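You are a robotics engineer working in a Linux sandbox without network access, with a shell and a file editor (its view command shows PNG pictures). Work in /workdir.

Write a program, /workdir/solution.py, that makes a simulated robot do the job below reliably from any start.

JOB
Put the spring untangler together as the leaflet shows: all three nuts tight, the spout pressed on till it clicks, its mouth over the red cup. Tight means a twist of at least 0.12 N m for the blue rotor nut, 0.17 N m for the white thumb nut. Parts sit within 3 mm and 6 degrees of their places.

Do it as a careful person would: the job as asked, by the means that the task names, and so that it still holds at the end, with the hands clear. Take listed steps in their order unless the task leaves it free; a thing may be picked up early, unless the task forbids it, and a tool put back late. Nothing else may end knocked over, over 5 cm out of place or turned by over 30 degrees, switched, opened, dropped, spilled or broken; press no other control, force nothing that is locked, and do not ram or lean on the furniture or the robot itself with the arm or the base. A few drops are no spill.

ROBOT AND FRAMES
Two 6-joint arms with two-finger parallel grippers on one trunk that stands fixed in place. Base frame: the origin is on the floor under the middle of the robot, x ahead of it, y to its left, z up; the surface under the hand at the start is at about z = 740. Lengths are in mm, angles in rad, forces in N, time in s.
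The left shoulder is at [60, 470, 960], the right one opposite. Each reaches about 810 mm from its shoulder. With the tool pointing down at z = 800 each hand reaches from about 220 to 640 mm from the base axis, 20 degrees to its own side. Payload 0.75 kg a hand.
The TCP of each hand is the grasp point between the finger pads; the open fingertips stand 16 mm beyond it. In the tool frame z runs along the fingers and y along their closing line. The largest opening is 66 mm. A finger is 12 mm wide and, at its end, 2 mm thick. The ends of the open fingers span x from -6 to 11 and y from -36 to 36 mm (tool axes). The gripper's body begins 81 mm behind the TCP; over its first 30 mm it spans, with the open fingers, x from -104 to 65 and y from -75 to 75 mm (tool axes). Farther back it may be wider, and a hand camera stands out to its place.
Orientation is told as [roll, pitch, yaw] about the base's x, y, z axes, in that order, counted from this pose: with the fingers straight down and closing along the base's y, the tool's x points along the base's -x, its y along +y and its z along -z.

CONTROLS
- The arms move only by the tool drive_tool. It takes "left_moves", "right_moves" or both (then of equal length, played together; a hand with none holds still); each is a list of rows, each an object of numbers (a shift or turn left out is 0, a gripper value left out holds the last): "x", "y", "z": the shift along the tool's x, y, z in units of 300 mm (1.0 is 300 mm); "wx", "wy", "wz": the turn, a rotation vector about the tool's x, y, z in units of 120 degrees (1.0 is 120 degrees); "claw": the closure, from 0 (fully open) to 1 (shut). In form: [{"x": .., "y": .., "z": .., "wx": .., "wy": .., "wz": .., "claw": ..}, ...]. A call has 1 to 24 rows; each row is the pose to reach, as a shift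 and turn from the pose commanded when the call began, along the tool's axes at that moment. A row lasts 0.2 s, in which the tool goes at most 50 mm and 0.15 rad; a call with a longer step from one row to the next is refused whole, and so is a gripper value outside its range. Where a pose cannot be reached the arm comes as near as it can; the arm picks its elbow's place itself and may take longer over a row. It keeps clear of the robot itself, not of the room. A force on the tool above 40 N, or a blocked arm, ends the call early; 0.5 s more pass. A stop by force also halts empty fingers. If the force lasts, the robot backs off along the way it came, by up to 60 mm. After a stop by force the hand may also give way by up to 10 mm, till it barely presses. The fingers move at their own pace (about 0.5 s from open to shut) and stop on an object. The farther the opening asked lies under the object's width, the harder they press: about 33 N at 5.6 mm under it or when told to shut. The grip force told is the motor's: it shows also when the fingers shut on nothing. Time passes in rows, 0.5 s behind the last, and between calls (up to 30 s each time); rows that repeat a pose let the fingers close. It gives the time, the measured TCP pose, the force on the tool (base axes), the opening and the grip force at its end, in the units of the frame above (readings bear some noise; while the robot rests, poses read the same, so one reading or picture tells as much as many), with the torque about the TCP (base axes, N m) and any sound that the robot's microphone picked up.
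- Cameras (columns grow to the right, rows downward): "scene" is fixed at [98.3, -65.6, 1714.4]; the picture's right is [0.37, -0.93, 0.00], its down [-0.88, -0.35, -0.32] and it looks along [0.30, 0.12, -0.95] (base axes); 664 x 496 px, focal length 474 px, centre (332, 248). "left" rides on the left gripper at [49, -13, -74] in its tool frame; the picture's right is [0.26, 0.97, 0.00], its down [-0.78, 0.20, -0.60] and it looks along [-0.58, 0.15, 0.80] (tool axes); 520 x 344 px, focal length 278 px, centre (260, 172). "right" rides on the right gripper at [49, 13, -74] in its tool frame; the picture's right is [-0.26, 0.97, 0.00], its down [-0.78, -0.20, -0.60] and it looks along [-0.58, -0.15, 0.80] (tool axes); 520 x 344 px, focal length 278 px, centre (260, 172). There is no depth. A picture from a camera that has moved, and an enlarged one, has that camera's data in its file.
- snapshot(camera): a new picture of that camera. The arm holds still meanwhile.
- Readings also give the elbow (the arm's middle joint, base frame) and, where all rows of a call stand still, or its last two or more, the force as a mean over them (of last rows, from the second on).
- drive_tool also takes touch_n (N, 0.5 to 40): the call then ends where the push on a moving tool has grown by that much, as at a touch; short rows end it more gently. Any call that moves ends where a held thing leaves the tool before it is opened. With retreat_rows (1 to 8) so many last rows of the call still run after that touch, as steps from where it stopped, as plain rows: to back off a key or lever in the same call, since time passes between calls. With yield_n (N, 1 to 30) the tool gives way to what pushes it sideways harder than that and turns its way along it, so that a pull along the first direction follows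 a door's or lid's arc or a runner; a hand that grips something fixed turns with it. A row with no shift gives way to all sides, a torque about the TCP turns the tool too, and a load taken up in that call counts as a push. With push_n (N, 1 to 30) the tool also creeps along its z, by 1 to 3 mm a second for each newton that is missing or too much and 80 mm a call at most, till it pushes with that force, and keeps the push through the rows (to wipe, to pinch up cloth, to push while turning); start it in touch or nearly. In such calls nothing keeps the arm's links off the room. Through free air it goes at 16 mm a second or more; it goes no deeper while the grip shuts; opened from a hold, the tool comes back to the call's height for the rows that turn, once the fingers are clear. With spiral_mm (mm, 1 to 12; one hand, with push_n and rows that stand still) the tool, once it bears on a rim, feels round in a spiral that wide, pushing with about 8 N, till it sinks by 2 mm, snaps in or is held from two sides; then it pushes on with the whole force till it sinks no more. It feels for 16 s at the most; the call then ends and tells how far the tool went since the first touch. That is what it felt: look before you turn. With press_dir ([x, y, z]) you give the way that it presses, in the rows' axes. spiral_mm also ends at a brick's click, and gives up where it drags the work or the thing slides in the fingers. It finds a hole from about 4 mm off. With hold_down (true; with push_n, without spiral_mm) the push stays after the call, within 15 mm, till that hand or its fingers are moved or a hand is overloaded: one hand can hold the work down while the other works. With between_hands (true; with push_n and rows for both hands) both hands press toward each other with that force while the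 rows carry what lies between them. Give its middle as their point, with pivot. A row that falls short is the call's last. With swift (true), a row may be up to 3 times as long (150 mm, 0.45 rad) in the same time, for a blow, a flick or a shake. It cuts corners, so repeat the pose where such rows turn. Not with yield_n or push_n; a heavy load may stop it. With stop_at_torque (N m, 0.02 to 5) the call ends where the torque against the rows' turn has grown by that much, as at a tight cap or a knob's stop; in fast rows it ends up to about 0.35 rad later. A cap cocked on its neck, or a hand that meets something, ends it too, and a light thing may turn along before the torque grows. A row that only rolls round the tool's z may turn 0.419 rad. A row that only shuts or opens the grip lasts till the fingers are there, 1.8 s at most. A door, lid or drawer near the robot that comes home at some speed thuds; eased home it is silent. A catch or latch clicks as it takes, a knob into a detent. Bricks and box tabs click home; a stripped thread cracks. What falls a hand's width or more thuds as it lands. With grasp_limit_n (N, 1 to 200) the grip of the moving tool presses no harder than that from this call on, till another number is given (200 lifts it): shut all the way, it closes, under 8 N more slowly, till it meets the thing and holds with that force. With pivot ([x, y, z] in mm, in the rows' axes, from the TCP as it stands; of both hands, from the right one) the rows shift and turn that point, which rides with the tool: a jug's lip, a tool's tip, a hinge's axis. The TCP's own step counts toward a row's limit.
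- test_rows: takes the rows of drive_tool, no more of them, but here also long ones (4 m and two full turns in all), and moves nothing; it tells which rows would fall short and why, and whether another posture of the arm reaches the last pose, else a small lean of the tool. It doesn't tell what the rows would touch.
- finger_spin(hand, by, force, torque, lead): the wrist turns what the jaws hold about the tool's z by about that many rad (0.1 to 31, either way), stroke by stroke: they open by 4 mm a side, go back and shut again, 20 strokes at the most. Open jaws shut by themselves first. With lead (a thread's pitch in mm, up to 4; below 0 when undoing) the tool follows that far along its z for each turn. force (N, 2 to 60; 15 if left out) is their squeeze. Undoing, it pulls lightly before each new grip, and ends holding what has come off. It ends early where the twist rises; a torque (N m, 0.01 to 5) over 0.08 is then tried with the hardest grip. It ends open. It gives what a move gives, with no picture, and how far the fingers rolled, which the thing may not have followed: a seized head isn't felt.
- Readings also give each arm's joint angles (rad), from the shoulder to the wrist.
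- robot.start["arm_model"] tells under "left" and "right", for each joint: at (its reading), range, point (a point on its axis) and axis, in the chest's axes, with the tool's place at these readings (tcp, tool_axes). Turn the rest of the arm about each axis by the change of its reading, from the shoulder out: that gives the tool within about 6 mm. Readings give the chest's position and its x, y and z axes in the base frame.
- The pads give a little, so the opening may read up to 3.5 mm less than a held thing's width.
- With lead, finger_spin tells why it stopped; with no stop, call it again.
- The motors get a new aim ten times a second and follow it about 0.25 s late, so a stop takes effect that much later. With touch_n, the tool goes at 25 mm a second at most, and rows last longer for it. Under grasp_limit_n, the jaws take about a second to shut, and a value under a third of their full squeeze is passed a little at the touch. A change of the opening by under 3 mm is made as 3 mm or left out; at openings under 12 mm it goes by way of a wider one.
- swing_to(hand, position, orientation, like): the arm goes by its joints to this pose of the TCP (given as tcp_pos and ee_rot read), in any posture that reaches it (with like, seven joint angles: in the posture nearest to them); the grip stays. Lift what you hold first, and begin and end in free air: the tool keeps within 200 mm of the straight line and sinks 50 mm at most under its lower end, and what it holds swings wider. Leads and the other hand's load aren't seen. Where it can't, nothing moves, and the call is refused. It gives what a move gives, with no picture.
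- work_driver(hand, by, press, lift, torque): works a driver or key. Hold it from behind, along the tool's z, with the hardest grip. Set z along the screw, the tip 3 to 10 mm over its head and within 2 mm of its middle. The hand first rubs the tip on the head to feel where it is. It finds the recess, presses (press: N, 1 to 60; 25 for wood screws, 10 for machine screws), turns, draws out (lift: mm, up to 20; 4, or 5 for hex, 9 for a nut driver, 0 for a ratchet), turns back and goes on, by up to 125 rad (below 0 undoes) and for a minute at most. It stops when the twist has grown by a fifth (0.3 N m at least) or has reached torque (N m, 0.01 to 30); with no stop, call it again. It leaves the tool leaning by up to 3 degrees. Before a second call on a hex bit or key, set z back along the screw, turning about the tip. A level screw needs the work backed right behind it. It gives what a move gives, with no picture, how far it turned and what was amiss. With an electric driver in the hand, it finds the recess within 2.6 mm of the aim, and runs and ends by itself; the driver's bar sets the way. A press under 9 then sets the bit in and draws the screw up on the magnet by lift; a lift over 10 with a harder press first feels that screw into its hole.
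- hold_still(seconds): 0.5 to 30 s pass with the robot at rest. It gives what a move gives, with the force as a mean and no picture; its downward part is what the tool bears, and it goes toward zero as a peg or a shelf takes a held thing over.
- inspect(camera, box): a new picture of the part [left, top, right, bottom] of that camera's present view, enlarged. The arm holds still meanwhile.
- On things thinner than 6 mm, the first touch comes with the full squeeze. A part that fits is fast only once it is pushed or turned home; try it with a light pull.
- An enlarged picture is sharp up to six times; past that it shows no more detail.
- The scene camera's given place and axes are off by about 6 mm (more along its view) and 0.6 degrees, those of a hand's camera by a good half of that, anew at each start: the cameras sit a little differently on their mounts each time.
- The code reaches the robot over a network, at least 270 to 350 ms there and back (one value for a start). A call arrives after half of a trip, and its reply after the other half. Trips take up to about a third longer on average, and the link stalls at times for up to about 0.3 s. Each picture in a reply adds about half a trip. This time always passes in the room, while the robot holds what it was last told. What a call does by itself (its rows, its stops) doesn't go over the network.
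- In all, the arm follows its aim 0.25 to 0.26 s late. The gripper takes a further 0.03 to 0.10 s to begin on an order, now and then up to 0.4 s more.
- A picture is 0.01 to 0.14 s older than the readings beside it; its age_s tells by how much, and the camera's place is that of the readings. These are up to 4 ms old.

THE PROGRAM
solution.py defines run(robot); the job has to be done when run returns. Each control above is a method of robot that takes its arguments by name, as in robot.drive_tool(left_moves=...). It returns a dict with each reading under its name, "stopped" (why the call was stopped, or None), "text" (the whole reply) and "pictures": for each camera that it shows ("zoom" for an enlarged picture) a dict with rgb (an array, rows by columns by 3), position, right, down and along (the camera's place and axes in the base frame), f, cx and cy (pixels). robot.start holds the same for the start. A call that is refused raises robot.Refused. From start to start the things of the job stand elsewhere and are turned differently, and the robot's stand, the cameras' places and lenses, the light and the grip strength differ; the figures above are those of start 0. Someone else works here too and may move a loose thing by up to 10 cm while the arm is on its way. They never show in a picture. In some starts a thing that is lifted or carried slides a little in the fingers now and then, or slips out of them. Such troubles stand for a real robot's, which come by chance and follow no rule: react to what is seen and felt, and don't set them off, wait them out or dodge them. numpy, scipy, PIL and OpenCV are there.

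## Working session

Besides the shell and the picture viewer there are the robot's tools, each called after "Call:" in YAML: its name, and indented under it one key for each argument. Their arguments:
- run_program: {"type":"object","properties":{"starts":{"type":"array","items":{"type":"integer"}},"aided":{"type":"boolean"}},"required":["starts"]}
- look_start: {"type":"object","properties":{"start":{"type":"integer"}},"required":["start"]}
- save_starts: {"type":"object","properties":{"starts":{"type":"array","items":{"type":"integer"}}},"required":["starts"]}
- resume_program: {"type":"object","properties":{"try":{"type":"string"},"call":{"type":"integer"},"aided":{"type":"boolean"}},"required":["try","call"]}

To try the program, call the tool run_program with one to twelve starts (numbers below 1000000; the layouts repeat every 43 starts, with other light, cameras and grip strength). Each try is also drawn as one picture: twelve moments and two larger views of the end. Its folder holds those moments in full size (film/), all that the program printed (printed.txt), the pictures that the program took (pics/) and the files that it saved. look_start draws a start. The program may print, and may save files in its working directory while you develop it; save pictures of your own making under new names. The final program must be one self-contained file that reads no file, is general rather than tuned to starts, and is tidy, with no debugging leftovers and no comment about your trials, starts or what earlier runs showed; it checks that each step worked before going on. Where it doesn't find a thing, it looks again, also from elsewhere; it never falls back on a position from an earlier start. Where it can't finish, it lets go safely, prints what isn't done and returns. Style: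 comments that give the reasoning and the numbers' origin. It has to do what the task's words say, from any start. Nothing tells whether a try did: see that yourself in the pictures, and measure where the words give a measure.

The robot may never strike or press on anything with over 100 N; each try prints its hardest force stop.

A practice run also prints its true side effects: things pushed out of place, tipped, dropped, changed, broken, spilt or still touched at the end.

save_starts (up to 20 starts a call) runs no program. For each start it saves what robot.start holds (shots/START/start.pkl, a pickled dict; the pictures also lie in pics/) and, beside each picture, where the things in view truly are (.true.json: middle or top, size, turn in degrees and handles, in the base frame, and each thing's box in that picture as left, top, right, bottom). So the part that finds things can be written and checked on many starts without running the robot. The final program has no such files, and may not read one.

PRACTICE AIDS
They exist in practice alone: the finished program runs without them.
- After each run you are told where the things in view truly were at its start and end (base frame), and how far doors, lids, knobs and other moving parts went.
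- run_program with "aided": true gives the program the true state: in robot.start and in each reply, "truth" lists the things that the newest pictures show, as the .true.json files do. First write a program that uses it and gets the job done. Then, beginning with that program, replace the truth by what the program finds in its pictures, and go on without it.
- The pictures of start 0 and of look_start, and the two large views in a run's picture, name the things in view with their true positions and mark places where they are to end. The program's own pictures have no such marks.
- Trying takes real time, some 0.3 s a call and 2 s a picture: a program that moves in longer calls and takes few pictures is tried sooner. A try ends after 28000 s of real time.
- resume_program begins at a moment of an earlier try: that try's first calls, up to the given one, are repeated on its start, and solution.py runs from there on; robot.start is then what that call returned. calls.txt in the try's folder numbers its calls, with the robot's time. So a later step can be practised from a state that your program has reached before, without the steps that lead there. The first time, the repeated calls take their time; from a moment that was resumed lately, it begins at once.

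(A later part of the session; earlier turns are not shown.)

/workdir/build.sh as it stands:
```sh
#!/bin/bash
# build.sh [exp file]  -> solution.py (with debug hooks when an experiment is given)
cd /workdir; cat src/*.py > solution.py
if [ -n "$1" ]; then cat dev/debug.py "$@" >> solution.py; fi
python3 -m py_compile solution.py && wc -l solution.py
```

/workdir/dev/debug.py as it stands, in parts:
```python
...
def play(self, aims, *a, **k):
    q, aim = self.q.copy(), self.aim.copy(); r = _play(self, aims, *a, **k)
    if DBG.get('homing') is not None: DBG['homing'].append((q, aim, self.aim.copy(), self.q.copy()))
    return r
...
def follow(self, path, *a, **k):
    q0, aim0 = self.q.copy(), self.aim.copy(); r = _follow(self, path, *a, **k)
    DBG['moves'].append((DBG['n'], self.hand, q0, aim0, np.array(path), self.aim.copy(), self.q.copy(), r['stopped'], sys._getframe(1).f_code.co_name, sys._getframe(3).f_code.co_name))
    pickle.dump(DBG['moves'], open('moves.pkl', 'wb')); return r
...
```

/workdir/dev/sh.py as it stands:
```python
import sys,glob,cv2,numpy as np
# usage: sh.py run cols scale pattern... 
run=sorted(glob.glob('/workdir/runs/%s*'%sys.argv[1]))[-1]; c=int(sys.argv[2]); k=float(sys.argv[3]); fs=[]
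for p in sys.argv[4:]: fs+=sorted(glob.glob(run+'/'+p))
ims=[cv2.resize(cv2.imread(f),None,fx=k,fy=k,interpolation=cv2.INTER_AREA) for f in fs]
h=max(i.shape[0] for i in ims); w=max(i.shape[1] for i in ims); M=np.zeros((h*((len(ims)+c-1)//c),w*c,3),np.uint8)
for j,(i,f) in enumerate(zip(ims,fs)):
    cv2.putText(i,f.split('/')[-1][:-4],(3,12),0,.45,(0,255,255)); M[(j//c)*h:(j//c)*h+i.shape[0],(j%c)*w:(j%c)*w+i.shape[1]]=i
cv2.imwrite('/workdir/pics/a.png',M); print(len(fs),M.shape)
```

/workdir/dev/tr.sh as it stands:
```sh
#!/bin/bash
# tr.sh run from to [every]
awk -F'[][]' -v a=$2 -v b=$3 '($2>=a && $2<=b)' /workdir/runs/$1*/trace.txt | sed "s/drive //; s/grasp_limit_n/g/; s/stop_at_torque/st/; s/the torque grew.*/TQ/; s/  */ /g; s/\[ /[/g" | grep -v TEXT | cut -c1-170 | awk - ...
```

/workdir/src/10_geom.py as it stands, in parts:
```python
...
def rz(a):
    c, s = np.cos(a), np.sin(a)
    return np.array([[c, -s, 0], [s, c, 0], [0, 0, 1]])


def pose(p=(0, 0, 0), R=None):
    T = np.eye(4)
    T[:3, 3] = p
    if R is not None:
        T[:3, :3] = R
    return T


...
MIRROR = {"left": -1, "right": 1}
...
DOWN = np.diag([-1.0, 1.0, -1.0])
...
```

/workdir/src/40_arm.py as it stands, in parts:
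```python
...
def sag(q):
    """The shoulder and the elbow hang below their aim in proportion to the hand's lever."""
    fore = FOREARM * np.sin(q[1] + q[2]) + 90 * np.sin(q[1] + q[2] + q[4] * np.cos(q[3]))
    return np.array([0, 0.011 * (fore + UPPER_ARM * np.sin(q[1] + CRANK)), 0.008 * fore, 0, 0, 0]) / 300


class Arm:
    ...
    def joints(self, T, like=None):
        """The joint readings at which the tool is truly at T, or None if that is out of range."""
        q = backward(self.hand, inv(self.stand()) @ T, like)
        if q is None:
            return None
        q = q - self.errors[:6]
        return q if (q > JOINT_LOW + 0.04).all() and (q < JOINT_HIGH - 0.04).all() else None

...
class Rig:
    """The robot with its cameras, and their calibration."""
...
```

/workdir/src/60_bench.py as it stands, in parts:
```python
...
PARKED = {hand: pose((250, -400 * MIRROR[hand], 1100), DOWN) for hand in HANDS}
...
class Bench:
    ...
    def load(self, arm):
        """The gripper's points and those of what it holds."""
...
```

Call:
resume_program:
  try: "017_start4"
  call: 504
  aided: true

```text
start 4: the program ran to its end; ended at 1288 s after 233 calls; force stops 1, the hardest at 40 N; side effects: none; picture: runs/020_start4/film.png
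truly, at the start (base frame, mm): untangler base middle [468.0, 55.0, 823.0], turned 6.0 degrees; orange rotor middle [418.0, 176.0, 748.0], turned 81.0 degrees; clear drum middle [437.0, 293.0, 775.0], turned -150.0 degrees; black drum lid middle [294.0, 319.0, 751.0], turned -90.0 degrees; red catch cup middle [283.0, -138.0, 764.0], turned 159.0 degrees; yellow funnel middle [305.0, 0.0, 766.0], turned 119.0 degrees; blue rotor nut middle [413.0, -185.0, 747.0], turned -90.0 degrees; white thumb nut middle [385.0, -97.0, 747.0], turned 46.0 degrees; white thumb nut middle [259.0, 135.0, 747.0], turned -153.0 degrees; grey outlet spout middle [320.0, 136.0, 749.0], turned 93.0 degrees; brass thumb nut middle [413.0, -233.0, 747.0], turned -90.0 degrees; ram bar middle [350.0, -290.0, 747.0], turned -90.0 degrees; steel lever middle [280.0, -293.0, 754.0], turned 180.0 degrees; peg board middle [485.0, -101.0, 759.0], turned -90.0 degrees; red spacer middle [473.0, -235.0, 750.0], turned -90.0 degrees; brass thumb nut middle [413.0, -293.0, 747.0], turned -90.0 degrees
truly, at the end (base frame, mm): untangler base middle [457.0, 137.0, 823.0], turned 1.0 degrees; orange rotor middle [423.0, 136.0, 829.0], turned -18.0 degrees; clear drum middle [424.0, 136.0, 847.0], turned -178.0 degrees; black drum lid middle [423.0, 138.0, 899.0], turned 1.0 degrees; red catch cup middle [283.0, -138.0, 764.0], turned 159.0 degrees; yellow funnel middle [305.0, 0.0, 766.0], turned 119.0 degrees; white thumb nut middle [423.0, 189.0, 897.0], turned -6.0 degrees; white thumb nut middle [539.0, -42.0, 752.0], turned 22.0 degrees; grey outlet spout middle [320.0, 136.0, 749.0], turned 93.0 degrees; black ball knob middle [280.0, -440.0, 753.0], turned -90.0 degrees; leaflet middle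 [707.0, 48.0, 873.0], turned -83.0 degrees; steel lever middle [280.0, -293.0, 754.0], turned 180.0 degrees; brass die middle [350.0, -440.0, 751.0], turned -90.0 degrees; peg board middle [485.0, -101.0, 759.0], turned -90.0 degrees; ram bar middle [350.0, -290.0, 747.0], turned -90.0 degrees; brass thumb nut middle [413.0, -293.0, 747.0], turned -90.0 degrees
[522 t968 r109] True
[527 t972 r114]   sits [-0.27  0.72  0.14 -0.04  0.04 -0.  ]
[527 t972 r114]    TRUE lid [ -1.    0.2 153. ] tilt 0 z [142. 164.] yaw 0.0
[527 t972 r114]    TRUE white nut [ -0.2  52.2 158. ] tilt 0 z [151. 166.] yaw -43.0
[527 t972 r114]    TRUE white nut [-152.2   -2.5    7. ] tilt 0 z [ 0. 15.] yaw -155.0
[565 t1041 r162]   homed True
[568 t1047 r173] short 13.506626872484027
[571 t1054 r185] False
[576 t1059 r190]   sits None
[576 t1059 r190]    TRUE lid [ -1.    0.2 153. ] tilt 0 z [142. 164.] yaw 0.0
[576 t1059 r190]    TRUE white nut [ 121.5 -189.2   12. ] tilt 64 z [-5. 29.] yaw 20.0
[585 t1077 r199] height 0.07544083595689699
[734 t1283 r552] False
Traceback (most recent call last):
  File "solution.py", line 2078, in run
    arm, h = job.take_nut_again(p); log('height', h); log(job.screw(p, arm, h)); done(p, arm)
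                                                                                 ~~~~^^^^^^^^
  File "solution.py", line 2073, in done
    job.back_off(arm); job.check_base(arm, 2); log('  sits', job.seat(part, arm)); part.fitted = True;  show_truth(job, part.name, 'lid'); checkpoint(job)
                       ~~~~~~~~~~~~~~^^^^^^^^
  File "solution.py", line 1829, in check_base
    raise Lost("the base isn't where it was")
<run_path>.Lost: the base isn't where it was
```

```bash
cd /workdir && dev/tr.sh 020 540 572; grep -n "stopped" runs/020*/trace.txt | grep -v "torque grew" | cut -c1-250; python3 dev/sh.py 020 3 0.9 fits/055* 
```

```text
[540] l 1 [257.5 132.3 757.4] F [-3.1 5. 2. ] M [0.16 0.03 -0.06] o 37.0 0.0 
[541] l 1 [258.8 132.1 757.5] F [-0.2 2.2 1.2] M [-0.19 -0.02 0.02] o 37.0 0.1 
[542] l 1 [258.5 132.3 757.5] F [-0.2 0.4 1.6] M [-0.12 -0.12 -0.01] o 37.0 0.0 
[543] l 1 [257.3 133.9 757.4] F [-1.1 1.7 1.7] M [-0.08 -0.08 -0.03] o 37.0 0.1 
[544] l 1 [256.3 133.4 756.9] F [-2.9 3.7 2.7] M [0.07 0.02 -0.05] o 37.0 0.1 
[545] l 1 [258.1 131.5 757.8] F [3.8 -4.6 -4.5] M [0.13 0.05 0.03] o 37.0 0.0 
[546] l 1 [257.9 131.8 757.9] F [2.3 -4.7 -5.1] M [-0.1 -0.06 0. ] o 37.0 0.0 
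[547] l 1 [257.9 131.8 758.2] F [2.6 -5.3 -4.9] M [-0.02 -0.02 0. ] o 37.0 0.1 
[548] l 1 [257.6 133.2 758.2] F [2.4 -4.5 -4.9] M [-0.09 -0.13 -0.02] o 37.0 0.1 
[548] home True 9
[549] l 2 [257.3 133.4 758.5] F [3. -4.3 0.4] M [-0.15 -0.04 -0.03] o 23.8 32.7 {'g': 200} 
[550] l 8 [256.3 136.1 794.8] F [0.5 -0.2 -4.8] M [-0.15 -0.11 -0.08] o 23.8 33.5 
[551] fit white nut left f692 e0.58 p0.95 n106 [-0.41 0.14 0.6 ] [-0.04 1.26 0. ] [256.51 136.77 775.27] 0.1s
[552] l 24 [315.5 107.7 941.8] F [-3.9 6.5 -0.7] M [-0.12 -0.1 -0.02] o 23.8 32.9 
[553] l 24 [400.9 91.1 938.8] F [-4.7 5.6 -0.5] M [0.01 -0.04 0. ] o 23.8 33.3 
[554] l 4 [409.3 90.7 936.9] F [-8.1 7.8 -1.6] M [-0.07 -0.02 0. ] o 23.8 32.4 
[555] fit white nut left f691 e0.53 p0.92 n106 [-0.16 -0.08 0.22] [-0.18 0.19 0. ] [410.79 90.67 917.97] 0.1s
[556] fit base left f376 e0.63 p0.86 n523 [-0.07 0.52 0.31] [-0.04 0.03 -0.26] [410.07 140.73 739.9 ] 0.1s
[557] l 4 [414.9 86.5 936.6] F [-2.8 1. 1. ] M [0.2 0.05 0. ] o 23.8 32.8 
[558] l 1 [411.5 87.9 928. ] F [1.2 -2. 2.1] M [0.11 -0.01 -0.05] o 23.8 33.0 
[559] l 1 [411.2 89.9 925.1] F [-5.9 6.7 -0.3] M [-0.08 -0.02 -0.02] o 23.8 32.9 
[560] l 1 [413.6 88.9 927.9] F [6. -6.9 -1.2] M [0.09 0.09 0.02] o 23.8 33.5 
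[561] l 1 [413.1 88.9 929.3] F [5.1 -5. -2. ] M [-0.14 -0.16 -0.01] o 23.8 33.0 
[562] l 1 [412.8 88.7 929.7] F [7.7 -8. -1.6] M [-0.07 -0.13 -0.01] o 23.8 32.7 
[563] l 1 [412.4 89.1 930.8] F [9.6 -9.5 -1.4] M [0.04 -0.06 0.02] o 23.8 32.7 
[564] l 1 [410.5 90. 926.4] F [-7.7 7.8 -2.5] M [-0.02 -0.09 -0.01] o 23.8 32.9 
[565] l 1 [412.1 89.4 928. ] F [4.5 -4.8 -2.2] M [0.05 0.11 -0.02] o 23.8 32.8 
[565] home True 8
[565] # homed True
[566] l 5 [413.1 88. 923.6] F [8.9 -7.9 2.5] M [0.13 0.21 0.04] o 23.8 33.0 
[567] l 5 [412.9 88.2 923.3] F [2.1 -3. 14. ] M [0.16 0.28 0.03] o 23.8 32.7 
[568] l 6 [412.6 88.3 922.6] F [0.8 0.1 15.5] M [0.19 0.24 0.02] o 23.8 33.2 
[568] # short 13.506626872484027
[569] l 3 [412.5 88.6 922.4] F [4.1 -3.2 4.5] M [0.23 0.14 0.01] o 23.8 33.2 
[570] l 17 [413.1 85.9 924. ] F [-1.6 1.5 -1.5] M [-0.14 -0.1 -0.03] o 24.0 18.0 {'g': 15, 'st': 0.1} 
[571] l 2 [413.7 86.5 924.2] F [2.4 -2.1 -0.4] M [-0.04 0.03 0.02] o 30.0 0.1 {'g': 200} 
[571] # False
[572] l 7 [414.4 85.4 942.7] F [0.7 -1.4 -4.6] M [-0.14 -0.11 0.01] o 30.0 0.0 
230:[714] drive l 1 [399.8 188.5 909.8] F [ 1.7 -1.1  5. ] M [-0.23 -0.21  0.04] o 16.5 33.4  stopped in row 1 (left hand): the force on the tool passed its limit at 40 N (the readings are from after the stop); the commanded pose is now the measured 
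231:[714]    TEXT stops so far: 1, the hardest at 40 N | stopped in row 1 (left hand): the force on the tool passed its limit at 40 N (the readings are from after the stop); the commanded pose is now the measured one
246:[722] drive l 1 [395.4 185.6 910.6] F [-0.4 -0.4 -0.3] M [-0.04 -0.08  0.  ] o 0.0 26.1  stopped in row 1 (left hand): the held thing left the tool; the commanded pose is now the measured one
247:[722]    TEXT stops so far: 1, the hardest at 40 N | stopped in row 1 (left hand): the held thing left the tool; the commanded pose is now the measured one
3 (310, 1404, 3)
```

View /workdir/pics/a.png

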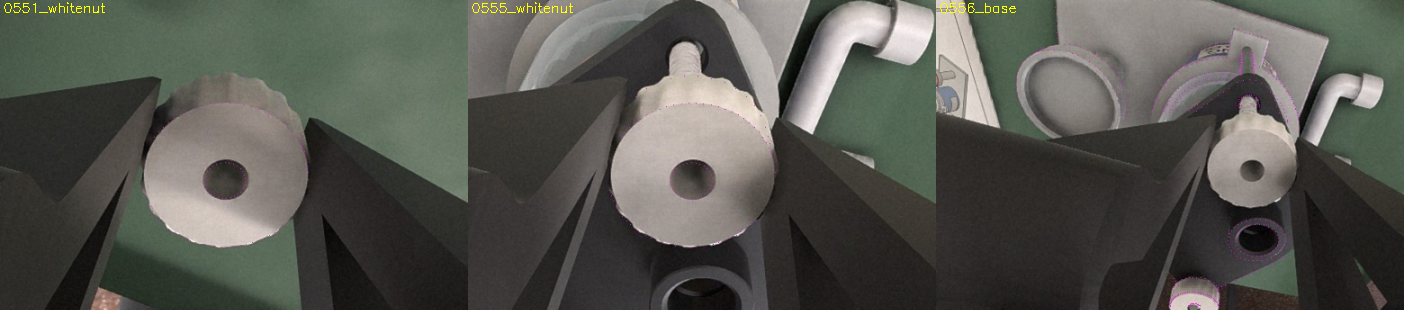

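```bash
cd /workdir && cat > dev/t2.py <<'E'
exec(open('/workdir/dev/lib.py').read())
H=pickle.load(open('/workdir/runs/020_start4/homes.pkl','rb')); M=pickle.load(open('/workdir/runs/020_start4/moves.pkl','rb'))
np.set_printoptions(precision=0)
for n,hand,goal,ok,a,k,steps in H:
    if n in (565,548):
        print(n,ok,k,np.round(goal,2).tolist())
        for q,aim,aim2,q2 in steps: print('  err',(q-goal)*1e3,' lag',(aim-q+sag(q))*1e3,' daim',(aim2-aim)*1e3,' dq',(q2-q)*1e3)
for n,hand,q0,aim0,path,aim,q,st,f1,f3 in M: print(n,f1,f3,'move',(path[-1]-q0)*1e3,'miss',(q-path[-1])*1e3,'lag',(aim-q+sag(q))*1e3)
E
python3 dev/t2.py | sed 's/\. / /g; s/\.\]/]/g'
```

```text
548 True {'across': 0.6, 'height': 1.2} [1.05, 0.52, 1.93, -0.04, 0.7, -1.93]
  err [-1 -1  5 -0 -1  0]  lag [-3  9 -9 -3  4 -2]  daim [  0   0   0   7 -16   0]  dq [ -1   2  -2   9 -10  -5]
  err [ -1   1   3   9 -11  -5]  lag [-3  6 -7 -5 -2  2]  daim [ 0  0  0 -2  8  0]  dq [-2  1 -2 -2 -0 -2]
  err [ -3   2   1   6 -12  -7]  lag [-1  6 -5 -4  6  4]  daim [  0   0   0   5   6 -11]  dq [-0  0 -0  2  2 -0]
  err [ -4   2   1   9 -10  -7]  lag [-0  6 -5 -2 10 -6]  daim [ 0  0  0  1  3 -3]  dq [ 0  0  0  1  9 -5]
  err [ -3   2   1  10  -0 -12]  lag [-1  5 -5 -2  4 -4]  daim [  0   0   0   0 -11   0]  dq [-0  1  1  8 -2 -5]
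  err [ -3   3   2  18  -2 -17]  lag [ -1   4  -6 -10  -6   0]  daim [  0 -25   0  -3   0  10]  dq [ -0  -3   1  -3 -12   3]
  err [ -3   1   3  15 -14 -13]  lag [ -1 -18  -6  -9   6   6]  daim [ 0  0  0 -3  7  1]  dq [ 0 -0 -0 -1  2  1]
  err [ -3   0   3  13 -12 -12]  lag [ -1 -18  -6 -11  11   6]  daim [ 0  0  0 -4  4  2]  dq [ 0 -1  0  0  1 -0]
  err [ -3  -0   3  13 -11 -12]  lag [ -1 -17  -6 -15  14   9]  daim [ 0  0  0 -1  4  2]  dq [  3  -0   0 -14   6  16]
565 True {'across': 0.5, 'height': 1.5} [0.84, 0.64, 1.05, -0.05, 1.48, 2.4]
  err [ -2  -5 -19   3   2   3]  lag [-0 17  4 -5  1 -5]  daim [ 0 15  0  9 19 -3]  dq [ 1 11  9  7  4 -8]
  err [ -1   6 -10   9   6  -5]  lag [-1 21 -6 -2 16 -0]  daim [ 0  0  0 -5 -2  7]  dq [-1  7 -3 -4 11  4]
  err [ -2  13 -13   5  17  -1]  lag [-0 13 -3 -3  3  2]  daim [  0 -35   0   0 -11   0]  dq [ -2  -6   1  -1 -12   1]
  err [ -4   7 -12   4   6  -0]  lag [  2 -16  -3  -3   5   1]  daim [ 0  0  0  7  9 -7]  dq [-0 -3  0  2  2 -0]
  err [ -4   4 -12   6   8  -1]  lag [  2 -13  -4   2  11  -6]  daim [ 0  0  0  2  3 -3]  dq [-0  1 -3  2  4 -5]
  err [ -4   6 -15   8  11  -6]  lag [  2 -15  -1   2  11  -3]  daim [0 0 0 0 4 0]  dq [ 0 -4  4 -0 -1  0]
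  err [ -4   1 -11   8  10  -6]  lag [  2 -10  -4   2  16  -3]  daim [ 0 34  0  0  0  0]  dq [ 0 11 -4  4 13  0]
  err [ -4  12 -15  12  23  -6]  lag [ 2 13 -0 -2  3 -3]  daim [  0 -33   0  -4  -9   0]  dq [-0 -2 -2 -4 -5  0]
523 slide back_off move [ -0 -22 -36  -0  58   0] miss [ 0  5 13 -1 -4  1] lag [  1 -17 -17  -4   7   3]
524 slide back_off move [ -0 -30 -74  -0 105   0] miss [ 1  3 13 -1 -7  7] lag [  0 -16 -17  -3   9  -4]
530 travel pick_up move [  373    50   444     3  -524 -3830] miss [  4   8   3   0 -10   8] lag [ -2   5   1   1   7 -10]
535 slide reach_for move [ -5  67   8  -2 -85   1] miss [ 6 10 -2  2  1  7] lag [-8  3  6 -3 -3 -5]
539 slide reach_for move [ -1  55  -4   1 -47  -8] miss [-1  4  5 -0 -7 -0] lag [-3  9 -9 -3  4 -2]
550 slide pick_up move [ -0 -98  -8  -1 106   1] miss [-3  6  7  5 -6 -9] lag [ -0 -19 -11  -8   8   8]
554 travel run move [-208  202 -906  -18  719 4340] miss [  1  -7  26   1 -12  -1] lag [ -3  19 -30  -3  15   3]
557 slide put_on move [ -1  13   0  -0 -16  -5] miss [ -2  -4 -14   3  -4   3] lag [-0 17  4 -5  1 -5]
566 slide lower move [  3  -6  33  -8 -39   5] miss [-2 -1 -7  4  0  2] lag [  4 -12  11  -6  -2   1]
567 slide lower move [  2   4  17  -4 -12  -2] miss [ -1 -11  -4   1  -1   4] lag [ 3 22  8 -3 -2 -6]
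568 slide lower move [ 1 12  9 -1 -6 -4] miss [ -1 -15  -2   2  -1   2] lag [ 3 28  6 -4 -2 -4]
572 slide back_off move [  0 -10 -49   0  59  -0] miss [-0  4 -2  2 -5 -3] lag [  0 -17  -2  -3   7   1]
573 slide back_off move [  -0   -6 -105   -0  112    0] miss [ -1  -1   9  -1 -11   1] lag [  1 -12 -13  -2  13  -1]
578 travel run move [-154 -288  525    2 -225 1905] miss [ -2  -2   3   4 -12  -3] lag [ -0 -11   1  -4  10   6]
582 slide take_nut_again move [  3  33  67  -4 -89  -3] miss [ 0 -1 -4  4 -2  7] lag [ 1 13  8 -6 -1 -8]
583 slide take_nut_again move [ -0  22  38  -4 -53  -7] miss [ 1 -7  3  4 -8  3] lag [-0 20  1 -6  6 -6]
735 slide back_off move [  0 -19 -41   0  60  -0] miss [21  8 -1  5 -2 -3] lag [-10 -21  -3   0   4  -0]
736 slide back_off move [ -0 -24 -84  -0 108   0] miss [-0  4 11  1 -6 -5] lag [ -9 -16 -15  -1   9   5]
```

```bash
cd /workdir && cat > dev/exp4.py <<'E'
def run(robot):
    rig = Rig(robot); rng = np.random.default_rng(1); rec = []
    for arm in rig.arms.values(): arm.follow(np.linspace(arm.q, arm.joints(PARKED[arm.hand]), 8)[1:])
    for arm in rig.arms.values():
        s = MIRROR[arm.hand]
        def step(d, n=1, tag=''):
            q, aim = arm.q.copy(), arm.aim.copy(); arm.play(list(np.linspace(aim, aim + d, n + 1)[1:])); rec.append((arm.hand, tag, q, aim, arm.aim.copy(), arm.q.copy()))
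        for r, a, z in ((420, 0.7, 960), (545, 0.75, 950), (500, 0.25, 900), (350, 0.3, 860)):
            T = pose((60 + r * np.cos(a), -s * (470 - r * np.sin(a)), z), rz(rng.uniform(-1, 1)) @ DOWN)
            if s > 0 and z < 940: T[2, 3] = 930
            arm.follow(np.linspace(arm.q, arm.joints(T), 8)[1:])
            band = np.array([.004, .017, .008, .004, .006, .005])
            for sg in (1, -1, 1, -1):
                step(sg * (2 * band + 0.02) * (1, 1, -1, 1, 1, 1), 4, 'edge')
            step(band * (1, 1, -1, 1, 1, 1), 1, 'centre')
            for k in range(2): step(np.zeros(6), 1, 'null')
            for k in range(4): step(np.array([0, 0.02 if k == 0 else 0.006, 0, 0, 0, 0]), 2, 'down')
            step(np.array([0, -0.052, 0, 0, 0, 0]), 3, 'up'); step(np.array([0, 0.052, 0, 0, 0, 0]), 3, 'down2'); step(np.array([0, -0.052, 0, 0, 0, 0]), 3, 'up')
        arm.follow(np.linspace(arm.q, arm.joints(PARKED[arm.hand]), 8)[1:])
    pickle.dump(rec, open('rec.pkl', 'wb'))
E
./build.sh dev/exp4.py
```

```text
2089 solution.py
```

Call:
run_program:
  starts: [4,8]

```text
start 4: the program ran to its end; ended at 199 s after 124 calls; force stops 0; side effects: none; picture: runs/021_start4/film.png
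truly, at the start (base frame, mm): untangler base middle [468.0, 55.0, 823.0], turned 6.0 degrees; orange rotor middle [418.0, 176.0, 748.0], turned 81.0 degrees; clear drum middle [437.0, 293.0, 775.0], turned -150.0 degrees; black drum lid middle [294.0, 319.0, 751.0], turned -90.0 degrees; red catch cup middle [283.0, -138.0, 764.0], turned 159.0 degrees; yellow funnel middle [305.0, 0.0, 766.0], turned 119.0 degrees; blue rotor nut middle [413.0, -185.0, 747.0], turned -90.0 degrees; white thumb nut middle [385.0, -97.0, 747.0], turned 46.0 degrees; white thumb nut middle [259.0, 135.0, 747.0], turned -153.0 degrees; grey outlet spout middle [320.0, 136.0, 749.0], turned 93.0 degrees; brass thumb nut middle [413.0, -233.0, 747.0], turned -90.0 degrees; ram bar middle [350.0, -290.0, 747.0], turned -90.0 degrees; steel lever middle [280.0, -293.0, 754.0], turned 180.0 degrees; peg board middle [485.0, -101.0, 759.0], turned -90.0 degrees; red spacer middle [473.0, -235.0, 750.0], turned -90.0 degrees; brass thumb nut middle [413.0, -293.0, 747.0], turned -90.0 degrees
truly, at the end (base frame, mm): untangler base middle [468.0, 55.0, 823.0], turned 6.0 degrees; orange rotor middle [418.0, 176.0, 748.0], turned 81.0 degrees; clear drum middle [437.0, 293.0, 775.0], turned -150.0 degrees; black drum lid middle [294.0, 319.0, 751.0], turned -90.0 degrees; red catch cup middle [283.0, -138.0, 764.0], turned 159.0 degrees; yellow funnel middle [305.0, 0.0, 766.0], turned 119.0 degrees; blue rotor nut middle [413.0, -185.0, 747.0], turned -90.0 degrees; white thumb nut middle [385.0, -97.0, 747.0], turned 46.0 degrees; white thumb nut middle [259.0, 135.0, 747.0], turned -153.0 degrees; grey outlet spout middle [320.0, 136.0, 749.0], turned 93.0 degrees; black ball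 knob middle [280.0, -440.0, 753.0], turned -90.0 degrees; steel lever middle [280.0, -293.0, 754.0], turned 180.0 degrees; brass die middle [350.0, -440.0, 751.0], turned -90.0 degrees; ram bar middle [350.0, -290.0, 747.0], turned -90.0 degrees; brass thumb nut middle [413.0, -293.0, 747.0], turned -90.0 degrees; blue bridge middle [332.0, -610.0, 765.0], turned -90.0 degrees

start 8: the program ran to its end; ended at 191 s after 124 calls; force stops 0; side effects: none; picture: runs/021_start8/film.png
truly, at the start (base frame, mm): untangler base middle [468.0, 113.0, 823.0], turned 87.0 degrees; orange rotor middle [239.0, 152.0, 748.0], turned 90.0 degrees; clear drum middle [518.0, 300.0, 775.0], turned -96.0 degrees; black drum lid middle [362.0, 296.0, 751.0], turned 169.0 degrees; red catch cup middle [295.0, -141.0, 764.0], turned -56.0 degrees; yellow funnel middle [511.0, -147.0, 778.0], turned 130.0 degrees; blue rotor nut middle [275.0, -11.0, 747.0], turned 7.0 degrees; white thumb nut middle [363.0, -102.0, 747.0], turned 64.0 degrees; white thumb nut middle [349.0, 183.0, 747.0], turned 176.0 degrees; grey outlet spout middle [334.0, 97.0, 749.0], turned 91.0 degrees; brass thumb nut middle [413.0, -233.0, 747.0], turned -90.0 degrees; ram bar middle [350.0, -290.0, 747.0], turned -90.0 degrees; steel lever middle [280.0, -293.0, 754.0], turned 180.0 degrees; peg board middle [524.0, -104.0, 759.0], turned -90.0 degrees; red spacer middle [473.0, -235.0, 750.0], turned -90.0 degrees; return spring middle [530.0, -235.0, 762.0], turned -90.0 degrees
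truly, at the end (base frame, mm): untangler base middle [468.0, 113.0, 823.0], turned 87.0 degrees; orange rotor middle [239.0, 152.0, 748.0], turned 90.0 degrees; clear drum middle [518.0, 300.0, 775.0], turned -96.0 degrees; black drum lid middle [362.0, 296.0, 751.0], turned 169.0 degrees; red catch cup middle [295.0, -141.0, 764.0], turned -56.0 degrees; yellow funnel middle [511.0, -147.0, 778.0], turned 130.0 degrees; blue rotor nut middle [275.0, -11.0, 747.0], turned 7.0 degrees; white thumb nut middle [363.0, -102.0, 747.0], turned 64.0 degrees; white thumb nut middle [349.0, 183.0, 747.0], turned 176.0 degrees; grey outlet spout middle [334.0, 97.0, 749.0], turned 91.0 degrees; black ball knob middle [280.0, -440.0, 753.0], turned -90.0 degrees; steel lever middle [280.0, -293.0, 754.0], turned 180.0 degrees; brass die middle [350.0, -440.0, 751.0], turned -90.0 degrees; ram bar middle [350.0, -290.0, 747.0], turned -90.0 degrees; brass thumb nut middle [413.0, -293.0, 747.0], turned -90.0 degrees; blue bridge middle [332.0, -610.0, 765.0], turned -90.0 degrees
```

```bash
cd /workdir && wc -l src/*.py dev/*.py
```

```text
   184 src/10_geom.py
   345 src/20_shapes.py
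   137 src/25_parts.py
   266 src/30_vision.py
   276 src/40_arm.py
   147 src/50_room.py
   277 src/60_bench.py
   336 src/70_job.py
    24 dev/an1.py
    24 dev/an2.py
    82 dev/base0.py
    30 dev/cal1.py
    30 dev/cal2.py
    50 dev/cal3.py
    26 dev/cal4.py
   101 dev/debug.py
    20 dev/exp1.py
    13 dev/exp2.py
    15 dev/exp3.py
    20 dev/exp4.py
     6 dev/fing0.py
    38 dev/fing1.py
   143 dev/fit0.py
    41 dev/geo1.py
    23 dev/geo2.py
    66 dev/geo3.py
    25 dev/lag1.py
    54 dev/lib.py
    28 dev/load10.py
     9 dev/sh.py
     8 dev/t1.py
     8 dev/t2.py
  2852 total
```

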